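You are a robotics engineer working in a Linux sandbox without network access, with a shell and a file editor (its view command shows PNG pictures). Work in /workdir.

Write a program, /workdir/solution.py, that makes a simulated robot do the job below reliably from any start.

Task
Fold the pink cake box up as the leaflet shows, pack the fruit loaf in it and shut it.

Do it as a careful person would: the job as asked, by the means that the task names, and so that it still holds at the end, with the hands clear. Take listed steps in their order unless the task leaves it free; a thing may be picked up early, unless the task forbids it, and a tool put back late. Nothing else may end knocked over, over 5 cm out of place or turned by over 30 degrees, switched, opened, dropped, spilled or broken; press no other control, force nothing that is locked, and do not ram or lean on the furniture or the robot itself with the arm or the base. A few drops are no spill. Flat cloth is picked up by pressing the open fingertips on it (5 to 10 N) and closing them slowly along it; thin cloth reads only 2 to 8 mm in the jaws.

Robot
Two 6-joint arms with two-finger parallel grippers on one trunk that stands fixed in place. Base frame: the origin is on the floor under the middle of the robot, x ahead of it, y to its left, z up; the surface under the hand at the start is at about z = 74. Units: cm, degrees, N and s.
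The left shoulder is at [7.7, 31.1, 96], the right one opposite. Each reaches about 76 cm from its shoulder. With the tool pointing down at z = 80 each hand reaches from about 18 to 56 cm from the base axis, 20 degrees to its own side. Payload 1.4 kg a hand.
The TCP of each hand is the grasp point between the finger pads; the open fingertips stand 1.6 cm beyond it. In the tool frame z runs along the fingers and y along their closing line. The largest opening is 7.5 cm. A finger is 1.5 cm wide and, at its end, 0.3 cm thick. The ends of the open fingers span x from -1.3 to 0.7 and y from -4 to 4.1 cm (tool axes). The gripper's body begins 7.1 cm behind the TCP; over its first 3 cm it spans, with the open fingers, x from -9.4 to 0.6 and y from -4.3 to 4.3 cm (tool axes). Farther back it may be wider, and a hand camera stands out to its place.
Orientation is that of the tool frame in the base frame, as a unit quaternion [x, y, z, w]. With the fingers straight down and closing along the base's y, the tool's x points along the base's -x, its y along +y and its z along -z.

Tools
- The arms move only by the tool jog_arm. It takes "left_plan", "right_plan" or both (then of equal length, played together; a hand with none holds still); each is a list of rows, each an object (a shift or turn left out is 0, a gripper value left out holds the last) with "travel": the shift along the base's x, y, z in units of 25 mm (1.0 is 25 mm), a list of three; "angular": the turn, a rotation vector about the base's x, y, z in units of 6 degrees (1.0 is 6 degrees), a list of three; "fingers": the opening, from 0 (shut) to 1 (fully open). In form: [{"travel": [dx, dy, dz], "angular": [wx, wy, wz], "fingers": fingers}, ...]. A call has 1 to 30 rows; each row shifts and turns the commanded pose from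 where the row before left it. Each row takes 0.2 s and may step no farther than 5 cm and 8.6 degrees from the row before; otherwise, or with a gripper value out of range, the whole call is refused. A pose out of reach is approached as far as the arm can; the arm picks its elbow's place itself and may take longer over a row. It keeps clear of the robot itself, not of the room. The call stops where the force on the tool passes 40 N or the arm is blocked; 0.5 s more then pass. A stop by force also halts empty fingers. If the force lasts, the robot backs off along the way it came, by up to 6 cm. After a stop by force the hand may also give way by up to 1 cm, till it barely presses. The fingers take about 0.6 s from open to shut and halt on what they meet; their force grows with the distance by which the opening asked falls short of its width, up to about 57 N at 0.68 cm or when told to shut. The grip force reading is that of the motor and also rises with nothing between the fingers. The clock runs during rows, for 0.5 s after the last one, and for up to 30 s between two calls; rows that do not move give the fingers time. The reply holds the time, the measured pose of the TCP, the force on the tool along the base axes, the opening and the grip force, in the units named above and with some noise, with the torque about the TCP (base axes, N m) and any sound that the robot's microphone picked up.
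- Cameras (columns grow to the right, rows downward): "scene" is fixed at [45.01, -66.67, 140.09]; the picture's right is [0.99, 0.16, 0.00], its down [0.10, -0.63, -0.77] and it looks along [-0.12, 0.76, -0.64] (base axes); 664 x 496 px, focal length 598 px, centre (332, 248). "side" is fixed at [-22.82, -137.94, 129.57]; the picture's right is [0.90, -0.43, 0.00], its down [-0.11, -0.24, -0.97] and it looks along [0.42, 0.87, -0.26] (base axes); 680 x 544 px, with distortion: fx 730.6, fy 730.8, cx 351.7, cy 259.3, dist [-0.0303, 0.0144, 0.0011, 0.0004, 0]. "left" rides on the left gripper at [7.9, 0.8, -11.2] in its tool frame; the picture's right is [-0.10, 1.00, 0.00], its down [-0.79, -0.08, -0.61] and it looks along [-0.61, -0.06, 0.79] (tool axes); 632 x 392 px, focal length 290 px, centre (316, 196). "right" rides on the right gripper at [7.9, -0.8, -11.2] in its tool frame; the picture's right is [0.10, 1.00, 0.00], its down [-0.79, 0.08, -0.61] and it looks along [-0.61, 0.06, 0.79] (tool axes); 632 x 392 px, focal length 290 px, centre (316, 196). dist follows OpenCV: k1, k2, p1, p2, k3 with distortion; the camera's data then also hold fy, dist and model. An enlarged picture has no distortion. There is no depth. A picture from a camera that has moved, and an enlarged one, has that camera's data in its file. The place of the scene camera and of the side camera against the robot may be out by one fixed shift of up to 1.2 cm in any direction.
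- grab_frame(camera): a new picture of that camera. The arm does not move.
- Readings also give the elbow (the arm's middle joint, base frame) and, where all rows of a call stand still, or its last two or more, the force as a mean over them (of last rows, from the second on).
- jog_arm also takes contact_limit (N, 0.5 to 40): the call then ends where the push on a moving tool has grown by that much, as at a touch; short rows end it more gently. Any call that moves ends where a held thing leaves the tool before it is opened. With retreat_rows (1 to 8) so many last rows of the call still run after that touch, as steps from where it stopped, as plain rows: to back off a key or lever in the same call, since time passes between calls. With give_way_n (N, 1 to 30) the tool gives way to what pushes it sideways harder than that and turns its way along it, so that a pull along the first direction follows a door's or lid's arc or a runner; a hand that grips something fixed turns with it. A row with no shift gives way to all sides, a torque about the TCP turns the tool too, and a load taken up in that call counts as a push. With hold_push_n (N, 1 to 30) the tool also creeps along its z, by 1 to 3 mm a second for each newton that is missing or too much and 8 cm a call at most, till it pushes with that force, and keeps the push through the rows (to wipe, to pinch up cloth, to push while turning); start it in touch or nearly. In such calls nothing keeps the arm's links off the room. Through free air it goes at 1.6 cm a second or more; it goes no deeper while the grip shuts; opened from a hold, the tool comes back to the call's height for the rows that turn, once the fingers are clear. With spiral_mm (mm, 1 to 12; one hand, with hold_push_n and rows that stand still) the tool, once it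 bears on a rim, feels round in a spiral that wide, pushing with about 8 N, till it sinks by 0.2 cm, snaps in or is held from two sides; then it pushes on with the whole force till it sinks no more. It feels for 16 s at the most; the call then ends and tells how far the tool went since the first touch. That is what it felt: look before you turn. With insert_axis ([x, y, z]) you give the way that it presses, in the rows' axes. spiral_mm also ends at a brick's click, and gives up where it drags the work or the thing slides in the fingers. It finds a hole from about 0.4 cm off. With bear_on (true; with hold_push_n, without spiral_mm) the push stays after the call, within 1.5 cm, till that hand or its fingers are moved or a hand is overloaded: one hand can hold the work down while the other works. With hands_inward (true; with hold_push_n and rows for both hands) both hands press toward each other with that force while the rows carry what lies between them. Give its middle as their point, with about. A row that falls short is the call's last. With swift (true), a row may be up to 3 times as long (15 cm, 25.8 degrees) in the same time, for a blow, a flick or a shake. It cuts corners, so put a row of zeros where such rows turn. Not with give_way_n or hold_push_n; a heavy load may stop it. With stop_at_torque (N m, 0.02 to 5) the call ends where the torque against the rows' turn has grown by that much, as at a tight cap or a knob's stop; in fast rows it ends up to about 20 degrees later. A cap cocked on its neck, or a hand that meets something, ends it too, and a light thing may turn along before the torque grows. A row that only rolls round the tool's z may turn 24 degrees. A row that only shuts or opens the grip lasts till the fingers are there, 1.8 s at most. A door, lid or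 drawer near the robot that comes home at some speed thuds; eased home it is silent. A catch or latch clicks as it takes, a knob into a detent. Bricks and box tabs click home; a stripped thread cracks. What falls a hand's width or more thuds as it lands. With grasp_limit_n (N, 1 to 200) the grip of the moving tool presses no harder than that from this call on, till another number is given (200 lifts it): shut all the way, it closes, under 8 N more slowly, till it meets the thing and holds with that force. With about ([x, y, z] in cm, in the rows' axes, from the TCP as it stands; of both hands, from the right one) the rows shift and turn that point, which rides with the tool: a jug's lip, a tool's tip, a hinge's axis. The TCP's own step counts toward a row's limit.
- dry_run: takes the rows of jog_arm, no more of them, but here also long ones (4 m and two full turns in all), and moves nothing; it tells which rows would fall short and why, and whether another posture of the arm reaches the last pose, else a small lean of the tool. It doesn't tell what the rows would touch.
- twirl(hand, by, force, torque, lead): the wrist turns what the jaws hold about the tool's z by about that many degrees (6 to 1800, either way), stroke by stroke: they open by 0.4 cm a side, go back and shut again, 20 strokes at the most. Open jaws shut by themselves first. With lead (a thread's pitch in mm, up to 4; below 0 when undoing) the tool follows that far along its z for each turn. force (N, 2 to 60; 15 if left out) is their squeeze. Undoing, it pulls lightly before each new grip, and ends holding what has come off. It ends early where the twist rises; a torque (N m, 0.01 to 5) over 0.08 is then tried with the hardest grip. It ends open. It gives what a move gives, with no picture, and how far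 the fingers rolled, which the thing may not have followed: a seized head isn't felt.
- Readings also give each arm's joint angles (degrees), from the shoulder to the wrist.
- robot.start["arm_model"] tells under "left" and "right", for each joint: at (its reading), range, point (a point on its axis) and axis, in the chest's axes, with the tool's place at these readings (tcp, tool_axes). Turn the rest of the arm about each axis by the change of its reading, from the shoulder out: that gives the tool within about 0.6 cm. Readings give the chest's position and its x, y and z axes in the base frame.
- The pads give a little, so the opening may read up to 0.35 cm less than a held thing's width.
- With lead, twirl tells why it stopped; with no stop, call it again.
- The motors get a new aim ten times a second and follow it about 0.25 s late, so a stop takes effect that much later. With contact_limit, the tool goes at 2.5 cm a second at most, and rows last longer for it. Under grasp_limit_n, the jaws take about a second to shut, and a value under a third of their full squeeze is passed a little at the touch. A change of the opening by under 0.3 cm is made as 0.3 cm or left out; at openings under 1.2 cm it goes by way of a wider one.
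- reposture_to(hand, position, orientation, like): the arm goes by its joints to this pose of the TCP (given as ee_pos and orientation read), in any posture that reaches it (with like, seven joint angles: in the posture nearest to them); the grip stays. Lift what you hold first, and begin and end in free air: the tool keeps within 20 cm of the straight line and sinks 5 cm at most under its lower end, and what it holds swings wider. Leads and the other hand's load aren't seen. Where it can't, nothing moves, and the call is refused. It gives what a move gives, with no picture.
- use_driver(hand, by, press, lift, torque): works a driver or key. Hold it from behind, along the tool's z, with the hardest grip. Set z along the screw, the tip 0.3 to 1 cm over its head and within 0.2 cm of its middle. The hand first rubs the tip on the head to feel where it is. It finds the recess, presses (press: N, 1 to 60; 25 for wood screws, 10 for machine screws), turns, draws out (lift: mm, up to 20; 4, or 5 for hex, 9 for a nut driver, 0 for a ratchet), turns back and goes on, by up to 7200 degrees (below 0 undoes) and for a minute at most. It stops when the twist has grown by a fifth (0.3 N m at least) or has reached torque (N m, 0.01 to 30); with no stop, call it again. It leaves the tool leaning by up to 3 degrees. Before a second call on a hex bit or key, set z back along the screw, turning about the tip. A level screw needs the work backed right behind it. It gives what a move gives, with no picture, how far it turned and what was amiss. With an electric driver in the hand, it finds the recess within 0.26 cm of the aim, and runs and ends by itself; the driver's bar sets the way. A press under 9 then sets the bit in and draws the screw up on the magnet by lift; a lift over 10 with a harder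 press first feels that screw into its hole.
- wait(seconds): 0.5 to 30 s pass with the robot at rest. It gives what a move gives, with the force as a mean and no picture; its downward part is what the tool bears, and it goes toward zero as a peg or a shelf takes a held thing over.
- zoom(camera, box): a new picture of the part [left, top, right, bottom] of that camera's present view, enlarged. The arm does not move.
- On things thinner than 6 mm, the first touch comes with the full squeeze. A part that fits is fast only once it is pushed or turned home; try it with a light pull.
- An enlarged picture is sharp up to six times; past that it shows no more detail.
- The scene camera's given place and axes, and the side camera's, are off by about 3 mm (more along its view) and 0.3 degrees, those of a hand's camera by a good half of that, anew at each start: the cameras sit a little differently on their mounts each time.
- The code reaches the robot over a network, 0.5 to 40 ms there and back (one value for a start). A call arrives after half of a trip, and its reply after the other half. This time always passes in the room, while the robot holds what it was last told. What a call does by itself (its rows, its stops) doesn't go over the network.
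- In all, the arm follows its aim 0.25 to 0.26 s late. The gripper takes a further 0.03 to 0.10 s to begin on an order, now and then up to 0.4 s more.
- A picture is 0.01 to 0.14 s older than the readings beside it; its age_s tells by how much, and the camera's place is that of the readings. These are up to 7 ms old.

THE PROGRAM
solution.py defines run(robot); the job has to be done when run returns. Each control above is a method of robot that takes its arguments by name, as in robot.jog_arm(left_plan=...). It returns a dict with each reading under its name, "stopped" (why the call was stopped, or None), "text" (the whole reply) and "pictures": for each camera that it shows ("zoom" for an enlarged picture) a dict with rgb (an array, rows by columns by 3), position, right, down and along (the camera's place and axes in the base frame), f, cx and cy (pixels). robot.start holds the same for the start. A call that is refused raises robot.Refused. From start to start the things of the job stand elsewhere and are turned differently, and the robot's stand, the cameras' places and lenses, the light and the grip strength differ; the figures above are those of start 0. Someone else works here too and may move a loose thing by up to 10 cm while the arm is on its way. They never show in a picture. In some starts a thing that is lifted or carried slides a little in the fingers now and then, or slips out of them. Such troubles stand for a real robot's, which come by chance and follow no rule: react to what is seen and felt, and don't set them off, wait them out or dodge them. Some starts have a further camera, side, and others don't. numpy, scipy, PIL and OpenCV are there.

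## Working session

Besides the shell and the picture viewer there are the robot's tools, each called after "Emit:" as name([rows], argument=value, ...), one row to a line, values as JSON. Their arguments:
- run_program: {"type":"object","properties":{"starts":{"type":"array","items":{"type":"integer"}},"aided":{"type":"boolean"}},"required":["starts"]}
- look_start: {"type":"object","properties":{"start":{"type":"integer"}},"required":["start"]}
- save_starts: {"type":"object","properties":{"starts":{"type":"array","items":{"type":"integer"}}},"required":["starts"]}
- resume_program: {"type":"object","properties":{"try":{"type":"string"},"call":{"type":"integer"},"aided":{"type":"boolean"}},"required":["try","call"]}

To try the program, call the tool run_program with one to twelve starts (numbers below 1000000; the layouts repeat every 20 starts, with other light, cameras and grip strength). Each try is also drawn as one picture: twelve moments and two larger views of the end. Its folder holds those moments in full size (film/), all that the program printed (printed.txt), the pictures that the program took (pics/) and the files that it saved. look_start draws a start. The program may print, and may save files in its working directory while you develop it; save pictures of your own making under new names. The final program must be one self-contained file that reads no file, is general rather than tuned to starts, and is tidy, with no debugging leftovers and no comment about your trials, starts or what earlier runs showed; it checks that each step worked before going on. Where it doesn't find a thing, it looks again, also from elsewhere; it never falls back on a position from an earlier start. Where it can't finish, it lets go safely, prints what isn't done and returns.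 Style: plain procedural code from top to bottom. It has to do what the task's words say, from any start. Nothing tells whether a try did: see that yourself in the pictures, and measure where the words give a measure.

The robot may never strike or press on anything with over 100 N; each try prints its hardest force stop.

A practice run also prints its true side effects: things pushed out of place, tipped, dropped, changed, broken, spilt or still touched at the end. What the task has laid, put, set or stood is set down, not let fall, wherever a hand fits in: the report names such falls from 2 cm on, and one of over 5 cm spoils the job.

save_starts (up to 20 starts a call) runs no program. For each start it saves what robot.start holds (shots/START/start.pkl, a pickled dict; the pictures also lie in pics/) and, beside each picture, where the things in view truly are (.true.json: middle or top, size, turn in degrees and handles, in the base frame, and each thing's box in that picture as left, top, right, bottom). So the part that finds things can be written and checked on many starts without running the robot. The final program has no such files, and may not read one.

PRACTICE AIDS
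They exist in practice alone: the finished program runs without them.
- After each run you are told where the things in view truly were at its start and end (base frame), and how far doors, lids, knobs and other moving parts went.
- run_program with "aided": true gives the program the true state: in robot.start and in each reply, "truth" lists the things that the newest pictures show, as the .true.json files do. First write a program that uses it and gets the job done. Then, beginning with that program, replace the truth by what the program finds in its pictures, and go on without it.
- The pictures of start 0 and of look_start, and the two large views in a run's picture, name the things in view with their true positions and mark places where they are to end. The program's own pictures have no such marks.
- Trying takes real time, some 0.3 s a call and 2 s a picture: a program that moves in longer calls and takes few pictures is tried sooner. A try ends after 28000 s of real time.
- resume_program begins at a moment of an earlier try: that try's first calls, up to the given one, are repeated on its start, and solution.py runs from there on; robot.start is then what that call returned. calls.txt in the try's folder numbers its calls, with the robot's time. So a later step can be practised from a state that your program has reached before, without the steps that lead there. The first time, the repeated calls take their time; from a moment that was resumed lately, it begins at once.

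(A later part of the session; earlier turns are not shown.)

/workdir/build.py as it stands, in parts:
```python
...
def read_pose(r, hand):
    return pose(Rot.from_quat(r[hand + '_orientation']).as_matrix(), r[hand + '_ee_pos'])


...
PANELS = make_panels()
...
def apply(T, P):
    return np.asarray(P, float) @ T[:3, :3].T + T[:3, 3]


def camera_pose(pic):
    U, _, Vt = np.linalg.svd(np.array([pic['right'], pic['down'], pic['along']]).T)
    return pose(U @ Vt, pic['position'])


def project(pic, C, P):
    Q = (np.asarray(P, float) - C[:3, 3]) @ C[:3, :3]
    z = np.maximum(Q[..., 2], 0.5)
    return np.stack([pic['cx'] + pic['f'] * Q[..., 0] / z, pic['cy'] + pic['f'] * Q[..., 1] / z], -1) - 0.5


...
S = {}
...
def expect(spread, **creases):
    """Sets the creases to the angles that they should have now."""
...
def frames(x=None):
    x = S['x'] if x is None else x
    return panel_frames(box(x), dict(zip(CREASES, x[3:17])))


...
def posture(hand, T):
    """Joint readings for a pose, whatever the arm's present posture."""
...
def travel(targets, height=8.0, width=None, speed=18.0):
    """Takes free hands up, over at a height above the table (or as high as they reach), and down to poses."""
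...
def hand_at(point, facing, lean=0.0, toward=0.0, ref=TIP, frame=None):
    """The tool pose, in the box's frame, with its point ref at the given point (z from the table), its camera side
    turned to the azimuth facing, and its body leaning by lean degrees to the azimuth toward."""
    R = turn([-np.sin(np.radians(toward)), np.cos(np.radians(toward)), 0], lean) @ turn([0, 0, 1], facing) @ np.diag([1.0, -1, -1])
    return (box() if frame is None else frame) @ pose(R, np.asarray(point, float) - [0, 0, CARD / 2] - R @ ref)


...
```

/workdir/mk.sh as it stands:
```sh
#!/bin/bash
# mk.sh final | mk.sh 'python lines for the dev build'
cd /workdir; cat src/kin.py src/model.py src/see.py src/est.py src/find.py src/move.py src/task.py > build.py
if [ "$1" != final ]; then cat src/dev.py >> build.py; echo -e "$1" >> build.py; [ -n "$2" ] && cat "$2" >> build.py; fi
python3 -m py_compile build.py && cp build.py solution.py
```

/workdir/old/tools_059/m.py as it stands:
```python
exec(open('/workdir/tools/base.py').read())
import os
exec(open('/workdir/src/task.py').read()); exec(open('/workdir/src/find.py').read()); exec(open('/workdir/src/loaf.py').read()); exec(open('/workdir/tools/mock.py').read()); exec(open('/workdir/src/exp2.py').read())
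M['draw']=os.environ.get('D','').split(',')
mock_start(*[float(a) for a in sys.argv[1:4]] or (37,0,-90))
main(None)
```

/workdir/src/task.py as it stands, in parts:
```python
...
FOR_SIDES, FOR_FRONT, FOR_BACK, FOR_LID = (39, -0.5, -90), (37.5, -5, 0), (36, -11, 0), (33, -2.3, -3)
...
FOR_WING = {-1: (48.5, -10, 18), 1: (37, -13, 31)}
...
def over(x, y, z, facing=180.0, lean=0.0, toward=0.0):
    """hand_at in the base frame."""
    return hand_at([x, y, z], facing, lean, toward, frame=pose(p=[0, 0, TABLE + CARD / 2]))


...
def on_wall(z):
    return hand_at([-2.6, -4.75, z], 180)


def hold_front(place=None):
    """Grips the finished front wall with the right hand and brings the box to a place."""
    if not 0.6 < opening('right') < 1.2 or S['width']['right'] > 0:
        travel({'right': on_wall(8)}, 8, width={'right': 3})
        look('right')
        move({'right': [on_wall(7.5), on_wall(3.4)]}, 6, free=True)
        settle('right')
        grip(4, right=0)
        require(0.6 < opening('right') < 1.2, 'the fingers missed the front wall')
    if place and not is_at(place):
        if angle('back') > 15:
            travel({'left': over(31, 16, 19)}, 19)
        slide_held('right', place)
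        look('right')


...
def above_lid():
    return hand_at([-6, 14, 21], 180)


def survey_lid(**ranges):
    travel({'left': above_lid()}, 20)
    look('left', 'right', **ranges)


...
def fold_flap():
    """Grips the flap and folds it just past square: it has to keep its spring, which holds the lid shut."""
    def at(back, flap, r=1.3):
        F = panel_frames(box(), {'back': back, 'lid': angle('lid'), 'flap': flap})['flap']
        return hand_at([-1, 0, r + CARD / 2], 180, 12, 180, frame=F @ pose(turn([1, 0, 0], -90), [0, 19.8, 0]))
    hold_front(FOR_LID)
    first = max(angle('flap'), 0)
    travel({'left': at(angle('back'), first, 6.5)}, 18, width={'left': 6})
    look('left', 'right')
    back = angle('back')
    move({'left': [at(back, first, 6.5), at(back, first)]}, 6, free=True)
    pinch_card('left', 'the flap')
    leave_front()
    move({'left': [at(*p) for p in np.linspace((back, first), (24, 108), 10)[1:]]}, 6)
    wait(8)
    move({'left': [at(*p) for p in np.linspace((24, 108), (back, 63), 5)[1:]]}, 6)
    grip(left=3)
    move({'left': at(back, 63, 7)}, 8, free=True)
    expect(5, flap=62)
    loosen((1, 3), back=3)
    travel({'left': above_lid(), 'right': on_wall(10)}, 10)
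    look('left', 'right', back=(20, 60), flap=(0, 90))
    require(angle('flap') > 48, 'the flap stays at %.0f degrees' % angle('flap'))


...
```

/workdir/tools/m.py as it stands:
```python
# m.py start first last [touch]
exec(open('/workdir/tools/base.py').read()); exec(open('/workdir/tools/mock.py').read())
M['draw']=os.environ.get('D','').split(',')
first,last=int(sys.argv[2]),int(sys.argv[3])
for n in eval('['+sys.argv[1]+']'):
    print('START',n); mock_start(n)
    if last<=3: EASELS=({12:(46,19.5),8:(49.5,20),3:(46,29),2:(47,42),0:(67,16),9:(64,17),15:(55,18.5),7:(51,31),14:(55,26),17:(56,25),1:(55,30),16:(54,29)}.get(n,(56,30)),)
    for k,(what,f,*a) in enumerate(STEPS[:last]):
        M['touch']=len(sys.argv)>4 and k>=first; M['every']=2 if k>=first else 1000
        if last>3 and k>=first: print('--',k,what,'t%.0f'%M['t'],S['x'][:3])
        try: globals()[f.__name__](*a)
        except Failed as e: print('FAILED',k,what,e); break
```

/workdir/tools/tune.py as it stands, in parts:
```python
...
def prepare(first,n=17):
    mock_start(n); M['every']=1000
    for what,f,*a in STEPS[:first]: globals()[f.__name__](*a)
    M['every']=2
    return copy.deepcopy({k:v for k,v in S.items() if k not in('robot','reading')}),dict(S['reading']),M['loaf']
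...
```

```bash
cd /workdir && cat > /tmp/e.py <<'E'
exec(open('/workdir/tools/tune.py').read())
sv=prepare(11); st=S['robot'].start; pic=st['pictures']['left']; K=np.linalg.inv(read_pose(st,'left'))@camera_pose(pic)
ims=[]
for P in (([-7,13,20],180,18,110),([-8,11,20],180,18,100),([-8,10,19],170,22,100)):
    rooms=[]
    for place in (FOR_BACK,FOR_WING[-1],FOR_WING[1],FOR_LID):
        S['x'][:3]=place; T=hand_at(*P); q=posture('left',T); rg=S['arm']['left']['range']
        rooms.append(q is not None and np.minimum(q-rg[:,0],rg[:,1]-q).min().round())
    print(P,rooms)
    for a in (dict(back=42,wingL=0,wingR=0,flap=0),dict(back=42,wingL=92,wingR=92,flap=62)):
        expect(1,**a); im=pic['rgb'].copy()
        for n,F in frames().items():
            u=project(pic,T@K,apply(F,np.c_[PANELS[n]['poly'],np.zeros(len(PANELS[n]['poly']))])); cv2.polylines(im,[np.int32(u)],True,(0,0,255),2)
        ims.append(im)
cv2.imwrite('v/a.png',cv2.resize(np.vstack([np.hstack(ims[i:i+2]) for i in range(0,len(ims),2)]),None,fx=.7,fy=.7)[:,:,::-1])
E
python3 /tmp/e.py
```

```text
([-7, 13, 20], 180, 18, 110) [np.float64(35.0), np.float64(32.0), np.float64(29.0), np.float64(33.0)]
([-8, 11, 20], 180, 18, 100) [np.float64(33.0), np.float64(30.0), np.float64(28.0), np.float64(32.0)]
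([-8, 10, 19], 170, 22, 100) [np.float64(40.0), np.float64(37.0), np.float64(38.0), np.float64(38.0)]
```

View /workdir/v/a.png

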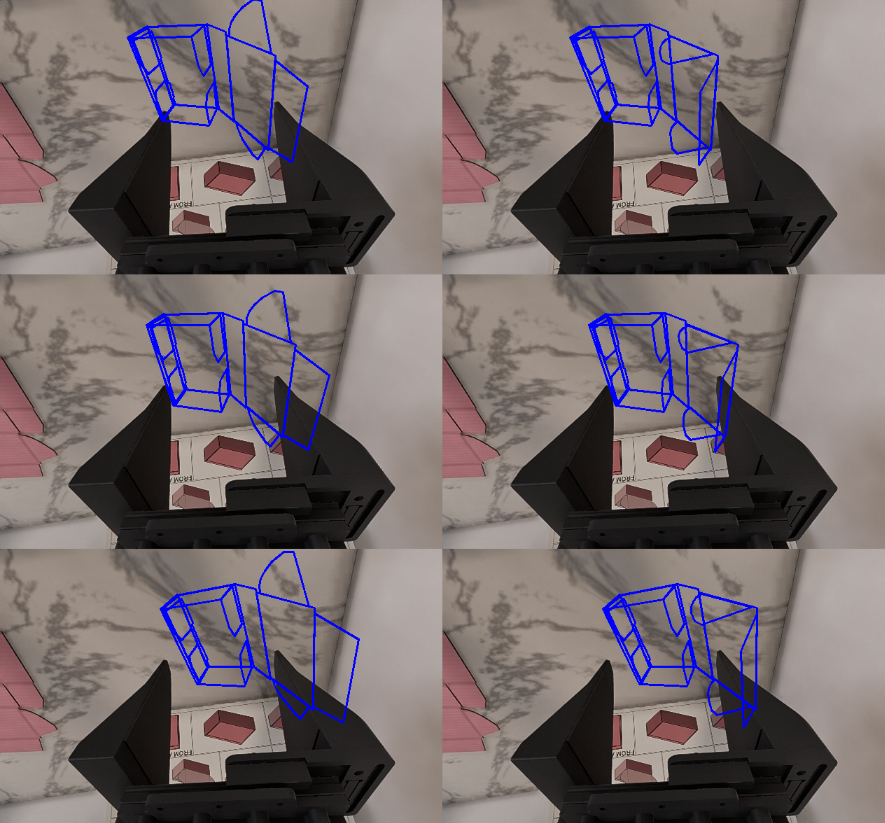

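```bash
cd /workdir && python3 - <<'E'
s=open('src/task.py').read()
s=s.replace("return hand_at([-6, 14, 21], 180)","return hand_at([-7.5, 12, 21], 180, 17, 105)")
s=s.replace("travel({'left': above_lid()}, 20)","travel({'left': above_lid()}, 20, width={'left': 7.5})")
s=s.replace("travel({'left': above_lid(), 'right': on_wall(10)}, 10)","travel({'left': above_lid()}, 20, width={'left': 7.5})\n    travel({'right': on_wall(10)}, 10)")
s=s.replace("over(31, 16, 19)","over(31, 16, 19, 180, 12, 120)")
open('src/task.py','w').write(s)
E
python3 tools/m.py 17 10 16 | sed -n '/-- 10/,$p'; ./mk.sh "DEV.update(retry=False,resume=67)"
```

```text
-- 10 fold the back wall up t311 [ 36. -11.   0.]
-- 11 fold the left wing in t340 [ 36. -11.   0.]
-- 12 fold the right wing in t381 [ 48.5 -10.   18. ]
 fold_wing:1241        t392 easel 2.5 lwrist;  
-- 13 fold the flap in t416 [ 37. -13.  31.]
-- 14 pack the loaf t453 [33.  -2.3 -3. ]
-- 15 shut the lid t475 [33.  -2.3 -3. ]
 shut_lid:1329         t522 easel 2.4 lhand;  
```

Emit:
resume_program(try="067_start12", call=248, aided=true)

```text
start 12: the program ran to its end; ended at 691 s after 144 calls; force stops 0; side effects: none; picture: runs/068_start12/film.png
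truly, at the start (base frame, cm): pink cake box middle [33.1, 9.8, 74.1], turned -123.0 degrees; fruit loaf middle [35.7, -21.8, 75.5], turned -139.0 degrees; pink cake box inside top [33.2, 9.7, 74.3], turned -123.0 degrees; pink cake box front wall middle [26.5, 14.0, 74.1], turned to -0.0 degrees (shut 90.0, open 0.0); pink cake box wall top middle [24.0, 15.6, 74.1], turned to -0.0 degrees (shut 90.0, open 0.0); pink cake box left side middle [38.7, 18.4, 74.1], turned to -0.0 degrees (shut 90.0, open 0.0); pink cake box left front ear middle [32.2, 22.6, 74.1], turned to -0.0 degrees (shut 90.0, open 0.0); pink cake box back wall middle [39.7, 5.5, 74.1], turned to -0.0 degrees (shut 90.0, open 0.0); pink cake box inner wall middle [21.5, 17.2, 74.1], turned to -0.0 degrees (shut 90.0, open 0.0); pink cake box right side middle [27.5, 1.1, 74.1], turned to -0.0 degrees (shut 90.0, open 0.0); pink cake box right front ear middle [21.0, 5.3, 74.1], turned to -0.0 degrees (shut 90.0, open 0.0); pink cake box left back ear middle [45.2, 14.2, 74.1], turned to 0.0 degrees (shut 90.0, open 0.0); pink cake box right lid wing middle [41.1, -6.1, 74.1], turned to 0.0 degrees (shut 90.0, open 0.0); pink cake box right back ear middle [34.0, -3.1, 74.1], turned to 0.0 degrees (shut 90.0, open 0.0); pink cake box lid middle [45.8, 1.6, 74.1], turned to -0.0 degrees (shut 90.0, open 0.0); pink cake box left lid wing middle [50.9, 9.0, 74.1], turned to 0.0 degrees (shut 90.0, open 0.0)
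truly, at the end (base frame, cm): pink cake box middle [33.4, -2.2, 74.1], turned -4.0 degrees; fruit loaf middle [33.0, -2.2, 75.8], turned 175.0 degrees; pink cake box wall top middle [33.1, -7.1, 79.4], turned to 90.7 degrees (shut 90.0, open 0.0); pink cake box front wall middle [33.0, -7.4, 76.8], turned to 89.5 degrees (shut 90.0, open 0.0); pink cake box lid flap middle [33.1, -6.3, 77.2], turned to 86.9 degrees (shut 90.0, open 0.0); pink cake box inner wall middle [33.1, -6.7, 76.8], turned to 88.6 degrees (shut 90.0, open 0.0); pink cake box left front ear middle [28.4, -6.7, 76.8], turned to 89.6 degrees (shut 90.0, open 0.0); pink cake box lid middle [33.5, -1.5, 79.4], turned to 92.9 degrees (shut 90.0, open 0.0); pink cake box back wall middle [33.8, 3.0, 76.8], turned to 87.7 degrees (shut 90.0, open 0.0); pink cake box left lid wing middle [26.3, -1.2, 77.6], turned to 91.6 degrees (shut 90.0, open 0.0); pink cake box right lid wing middle [40.6, -2.3, 77.6], turned to 92.6 degrees (shut 90.0, open 0.0); pink cake box left side middle [25.8, -1.7, 76.8], turned to 89.9 degrees (shut 90.0, open 0.0); pink cake box right side middle [41.1, -2.8, 76.8], turned to 89.9 degrees (shut 90.0, open 0.0); pink cake box right back ear middle [38.5, 2.2, 76.8], turned to 89.9 degrees (shut 90.0, open 0.0); pink cake box left back ear middle [29.1, 2.9, 76.8], turned to 89.8 degrees (shut 90.0, open 0.0); cake box leaflet middle [60.4, 37.4, 87.3], turned -102.0 degrees
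truly, parts that move: pink cake box front wall turns from 90 (shut) to 0 (open) degrees: -0 at the start, -0 to 90.6 on the way, 89.5 at the end; pink cake box wall top turns from 90 (shut) to 0 (open) degrees: -0 at the start, -0 to 97.6 on the way, 90.7 at the end; pink cake box left side turns from 90 (shut) to 0 (open) degrees: -0 at the start, -0 to 157.9 on the way, 89.9 at the end; pink cake box left front ear turns from 90 (shut) to 0 (open) degrees: -0 at the start, -68.5 to 148 on the way, 89.6 at the end; pink cake box back wall turns from 90 (shut) to 0 (open) degrees: -0 at the start, -0.3 to 90.5 on the way, 87.7 at the end; pink cake box inner wall turns from 90 (shut) to 0 (open) degrees: -0 at the start, -0 to 108.2 on the way, 88.6 at the end; pink cake box right side turns from 90 (shut) to 0 (open) degrees: -0 at the start, -0 to 150.7 on the way, 89.9 at the end; pink cake box right front ear turns from 90 (shut) to 0 (open) degrees: -0 at the start, -44 to 149.4 on the way, 89.6 at the end
```

```bash
cd /workdir && cut -c1-200 runs/068*/log.txt
```

```text
RESUME (np.float64(0.09999999999998721), '/workdir/runs/067_start12/cp_11.pkl', 11)
STEP 11 fold the left wing in #248 t450
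 t hold_front:975 #250 t452 | box [36.8 -11.8 0. ] | loaf [50.3 -25.2 -180. 1.5]
LOOK 1 hold_front:976 #251 agree 113/113 err [-0.8  0.2  0.1] inner 91/87 top 89/93 cpu 0.1
 m hold_front:977 #252 t454 | r tip [-2.5 -5.2 3.3] off [0.1 -0.4 -0.1] F [0. 1. 2.] w 2.98
 g hold_front:979 #254 t457 inner 88 | box [36.7 -11.4 0. ] | r tip [-2.7 -4.7 3.4] off [-0.1 0. 0. ] F [-4. -1. 1.] w 0.88
 t hold_front:983 #256 t459 
 m slide_held:946 #257 t462 | box [49.2 -9.8 18. ] | r tip [11.5 -3.7 3.6] off [-0. 0. 0.2] F [-8. -2. 1.] w 0.88
LOOK 2 hold_front:985 #259 agree 83/85 err [-0.8 -0.   0.2] top 89/93 cpu 0.1
 t fold_wing:1238 #262 t470 
LOOK 3 fold_wing:1239 #264 agree 15/18 84/86 err [-0.8 -0.   0.3] top 89/93 cpu 0.2
 m fold_wing:1241 #265 t473 | l tip [-10.2 12.3 8.6] off [0.2 -0.2 0. ] F [-1. 4. 2.] w 5.00
 g pinch_card:869 #266 t474 wingL 12 | l tip [-10.2 12.2 8.6] off [0.2 -0.3 0.1] F [-1. 3. 2.] w 0.20
 m fold_wing:1243 #267 t480 back 43 flap -16 lid -1 wingL 154 | box [49.2 -9.8 19. ] | l tip [-3.9 12.2 8.8] off [0.2 -0.3 0.2] F [0. 0. 2.] w 0.20
 w fold_wing:1244 #268 t489 
 m fold_wing:1245 #269 t492 back 41 flap -6 lid 3 wingL 92 | l tip [-7. 10.7 10.2] off [0.1 -0.4 0.1] F [2. -4. 0.] w 0.20
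 g fold_wing:1246 #270 t493 lid 0 | l tip [-7. 10.9 10. ] off [0.1 -0.2 -0.1] F [3. -4. -0.] w 2.99
 m fold_wing:1247 #271 t495 | l tip [-7. 16.4 15.4] off [0.1 -0.2 0. ] F [3. -4. 0.] w 2.99
 t survey_lid:1204 #273 t500 
LOOK 5 survey_lid:1205 #275 agree 178/182 95/95 err [-0.8 -0.  -0.3] inner 91/88 cpu 1.2
STEP 12 fold the right wing in #275 t500
 t hold_front:983 #277 t504 
 m slide_held:946 #278 t506 | box [37.8 -13.1 30. ] | r tip [-13.4 -4.5 3.4] off [0.2 -0. 0. ] F [6. 1. -1.] w 0.88
LOOK 7 hold_front:985 #280 agree 95/106 err [-0.9  0.2  0.7] inner 91/88 cpu 0.1
 t fold_wing:1238 #283 t512 
LOOK 8 fold_wing:1239 #285 agree 25/27 95/110 err [-0.8  0.1  0.7] inner 91/88 cpu 0.3
 m fold_wing:1241 #286 t514 | l tip [10.4 13.2 7.9] off [-0. 0. 0.] F [-2. 3. 2.] w 5.00
 g pinch_card:869 #287 t516 wingR 11 | box [37.5 -13. 30. ] | l tip [10.5 13.1 8. ] off [0. -0.1 0.1] F [-1. 5. 3.] w 0.20
 m fold_wing:1243 #288 t522 back 32 flap -17 lid 6 wingR 157 | l tip [4. 13.2 7.9] off [-0.1 -0. 0. ] F [0. 2. 6.] w 0.20
 w fold_wing:1244 #289 t530 
 m fold_wing:1245 #290 t534 back 37 flap -7 lid 2 wingR 93 | box [37.6 -13.3 30. ] | l tip [7.2 11.7 9.8] off [0.1 -0.2 0.3] F [-2. 5. 2.] w 0.20
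 g fold_wing:1246 #291 t535 | l tip [7.1 12. 9.4] off [-0. 0.1 -0.1] F [-2. 4. 0.] w 2.99
 m fold_wing:1247 #292 t536 | l tip [7.2 17.8 14.5] off [0.1 -0.2 0.2] F [1. -3. -0.] w 2.99
 t survey_lid:1204 #294 t542 | box [37.6 -13.2 31. ]
LOOK 10 survey_lid:1205 #296 agree 168/171 83/98 err [-0.8  0.1 -0.1] inner 91/88 cpu 1.3
STEP 13 fold the flap in #296 t542
 t hold_front:983 #298 t547 
 m slide_held:946 #299 t550 | box [33.8 -2.2 -3. ] | r tip [-2.6 8.7 3.5] off [-0.1 0.2 0.1] F [-5. -1. 2.] w 0.88
LOOK 12 hold_front:985 #303 agree 81/82 err [-0.6 -0.   0.3] inner 91/88 cpu 0.2
 t fold_flap:1261 #306 t557 | box [33.8 -2.2 -4. ]
LOOK 13 fold_flap:1262 #308 agree 72/77 81/82 err [-0.7  0.   0.3] inner 91/88 cpu 0.3
 m fold_flap:1264 #309 t560 | l tip [-1.2 17.8 9.7] off [-0.2 -0. -0.1] F [1. 1. 3.] w 6.00
 g pinch_card:869 #310 t561 flap 1 | l tip [-1.2 17.7 9.6] off [-0.2 -0.1 -0.2] F [0. 4. 2.] w 0.20
 g leave_front:989 #311 t563 top 92 | box [33.9 -2.3 -3. ] | r tip [-2.9 -5.3 3.1] off [-0.3 -0.3 -0.3] F [-0. 0. 2.] w 2.98
 m leave_front:990 #312 t565 | r tip [-2.8 -21. 12.1] off [-0.2 0. 0.1] F [3. 2. -0.] w 2.98
 m fold_flap:1267 #313 t570 flap 107 lid 4 | box [33.9 -2.2 -4. ] tilt 15 | l tip [-1.1 17.3 7.3] off [-0.1 -0.3 -0. ] F [-3. 4. 2.] w 0.20
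 w fold_flap:1268 #314 t578 tilt 15
 m fold_flap:1269 #315 t581 flap 65 lid 0 | box [33.5 -2.1 -5. ] | l tip [-1.1 16.6 10.3] off [-0.1 0.1 -0. ] F [4. -4. 0.] w 0.20
 g fold_flap:1270 #316 t582 flap 62 | l tip [-1. 16.4 10.3] off [0. -0.1 -0. ] F [3. -4. -1.] w 2.99
 m fold_flap:1271 #317 t584 | l tip [-1. 15.4 15.7] off [-0. 0. -0.2] F [1. 1. -3.] w 2.99
 t fold_flap:1274 #319 t586 
 t fold_flap:1275 #321 t590 
LOOK 15 fold_flap:1276 #323 agree 183/185 92/105 err [-0.8  0.1  0.3] inner 92/88 cpu 1.2
STEP 14 pack the loaf #323 t590
 t pack_loaf:1419 #326 t595 
LOAF 17 scene [ 49.1 -24.   21.7   0.9] err [-1.2  1.2 21.7]
LOAF 18 right [ 49.1 -24.9   1.1   0.6] err [-1.2  0.3  1.1]
LOAF 19 side [ 46.4 -23.3  19.8  11.6] err [-3.9  1.9 19.8]
 t take_loaf:1363 #332 t599 
LOAF 20 right [ 49.3 -25.4   0.7   1.2] err [-1.  -0.2  0.7]
 m take_loaf:1373 #337 t604 | r tip [17.8 -21.7 1.1] off [0. 0.3 0.2] F [-1. 1. 1.] w 7.50
 g take_loaf:1375 #341 t611 | r tip [18.1 -22.1 1.3] off [0.3 -0. 0.3] F [-3. -0. 1.] w 4.61
 m pack_loaf:1422 #342 t615 | loaf [33.2 -13.7 175. 2. ] | r tip [0.1 -11.5 1.9] off [-0.3 -0. -0.6] F [3. 2. -4.] w 4.61
 m pack_loaf:1424 #343 t618 | loaf [33.3 -1.9 175. 7.8] | r tip [-0.8 0.1 7.7] off [-0.2 0. -0.2] F [-4. -5. -2.] w 4.61
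 m put_loaf:1387 #345 t621 | loaf [33.1 -2.1 175. 1.8] | r tip [-0.9 -0. 1.6] off [-0.3 -0.1 0.3] F [2. -0. 4.] w 4.61
 g put_loaf:1388 #346 t623 | r tip [-0.7 0.2 1.5] off [-0.1 0.1 0.1] F [0. -1. 2.] w 5.70
 m put_loaf:1390 #347 t625 | r tip [-0.6 0.2 9.3] off [-0. 0.1 -0. ] F [2. -0. -2.] w 5.70
 t loaf_is_in:1408 #349 t627 
LOOK 21 loaf_is_in:1409 #350 agree 81/89 err [-0.7  0.   0.2] inner 92/88 cpu 0.2
LOAF 22 right [ 32.2  -2.2 175.2   1.1] err [-0.9 -0.1  0.2]
STEP 15 shut the lid #350 t627
 t hold_front:975 #352 t629 
LOOK 23 hold_front:976 #353 agree 107/117 err [-0.7  0.   0.3] inner 92/88 cpu 0.2
 m hold_front:977 #354 t631 | r tip [-2.9 -4.6 3.3] off [-0.3 0.2 -0.1] F [0. 1. 2.] w 2.99
 g hold_front:979 #358 t636 | r tip [-2.5 -4.8 3.5] off [0.1 -0. 0.1] F [0. -0. 1.] w 0.88
 t shut_lid:1312 #361 t642 
LOOK 24 shut_lid:1313 #363 agree 35/38 81/81 err [-0.7 -0.   0.3]  cpu 0.3
 m shut_lid:1315 #364 t644 | l tip [0.5 17.2 9.7] off [-0.1 -0. -0. ] F [-0. 2. 2.] w 5.49
 m bring:1305 #365 t646 back 59 flap 71 lid 2 | l tip [0.3 12.6 12.3] off [-0.2 -0.2 -0.1] F [-1. 0. -2.] w 5.51
 m bring:1305 #366 t648 back 67 flap 90 lid 5 | l tip [0.3 9.6 13. ] off [-0.2 -0.2 -0.1] F [0. 1. -1.] w 4.52
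 m bring:1305 #367 t650 back 75 flap 97 lid 7 | l tip [0.3 7.3 13.3] off [-0.2 -0.1 -0.1] F [-0. 1. -1.] w 4.23
 g leave_front:989 #368 t651 | box [33.5 -2.1 -4. ] | r tip [-2.4 -4.9 3.6] off [0.1 -0.1 0.2] F [1. 0. -2.] w 2.98
 m leave_front:990 #369 t654 | r tip [-2.2 -21.2 12.4] off [0.4 -0.2 0.4] F [2. 1. -1.] w 2.98
 t shut_lid:1319 #371 t656 
 m bring:1305 #372 t658 back 89 flap 100 lid 9 | l tip [0.3 3.6 13.2] off [-0.2 0.1 -0.3] F [-3. 2. 2.] w 3.94
 m bring:1305 #373 t660 flap 116 lid 11 | l tip [0.2 2.2 12.2] off [-0.3 0.7 -0.5] F [-2. 3. 1.] w 3.76
 m bring:1305 #374 t662 flap 121 lid 24 | l tip [0.2 0.8 11.1] off [-0.3 1. -0.3] F [-3. 4. 2.] w 3.76
 m bring:1305 #375 t663 flap 127 lid 41 | l tip [0.2 -0.2 9.2] off [-0.3 0.9 0.2] F [-3. 5. 2.] w 3.77
 m bring:1305 #379 t667 flap 131 lid 54 | l tip [0.2 -0.9 8.2] off [-0.4 0.3 0.2] F [-2. 4. 2.] w 3.47
 m bring:1305 #383 t671 back 85 bearL 90 bearR 90 flap 124 lid 71 | l tip [0.3 -1. 7.1] off [-0.3 0.4 0.2] F [-5. 6. 2.] w 3.81
 m shut_lid:1324 #386 t677 back 88 flap 84 lid 96 | l tip [0.2 -1.9 5.9] off [-0.4 0.5 -0.3] F [-1. 2. 14.] w 5.80
 w shut_lid:1325 #387 t685 
 m let_go:881 #388 t688 flap 87 lid 93 | l tip [0.5 -2.7 14.8] off [-0.1 -0.2 -0.4] F [-0. 1. -3.] w 5.80
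 t shut_lid:1329 #390 t691 
LOOK 26 shut_lid:1330 #392 agree 36/50 38/41 err [-0.8  0.  -0.1] bearR 96/90 cpu 0.7
FINISHED
END back 88 bearL 90 bearR 90 fearL 90 fearR 90 flap 87 front 90 inner 89 lid 93 sideL 90 sideR 90 top 91 wingL 92 wingR 93 box [33.4 -2.2 -4. ] loaf [ 33.   -2.2 175.    1.8] t691
```

```bash
cd /workdir && ./mk.sh "DEV.update(retry=False)"
```

```text
(no output)
```

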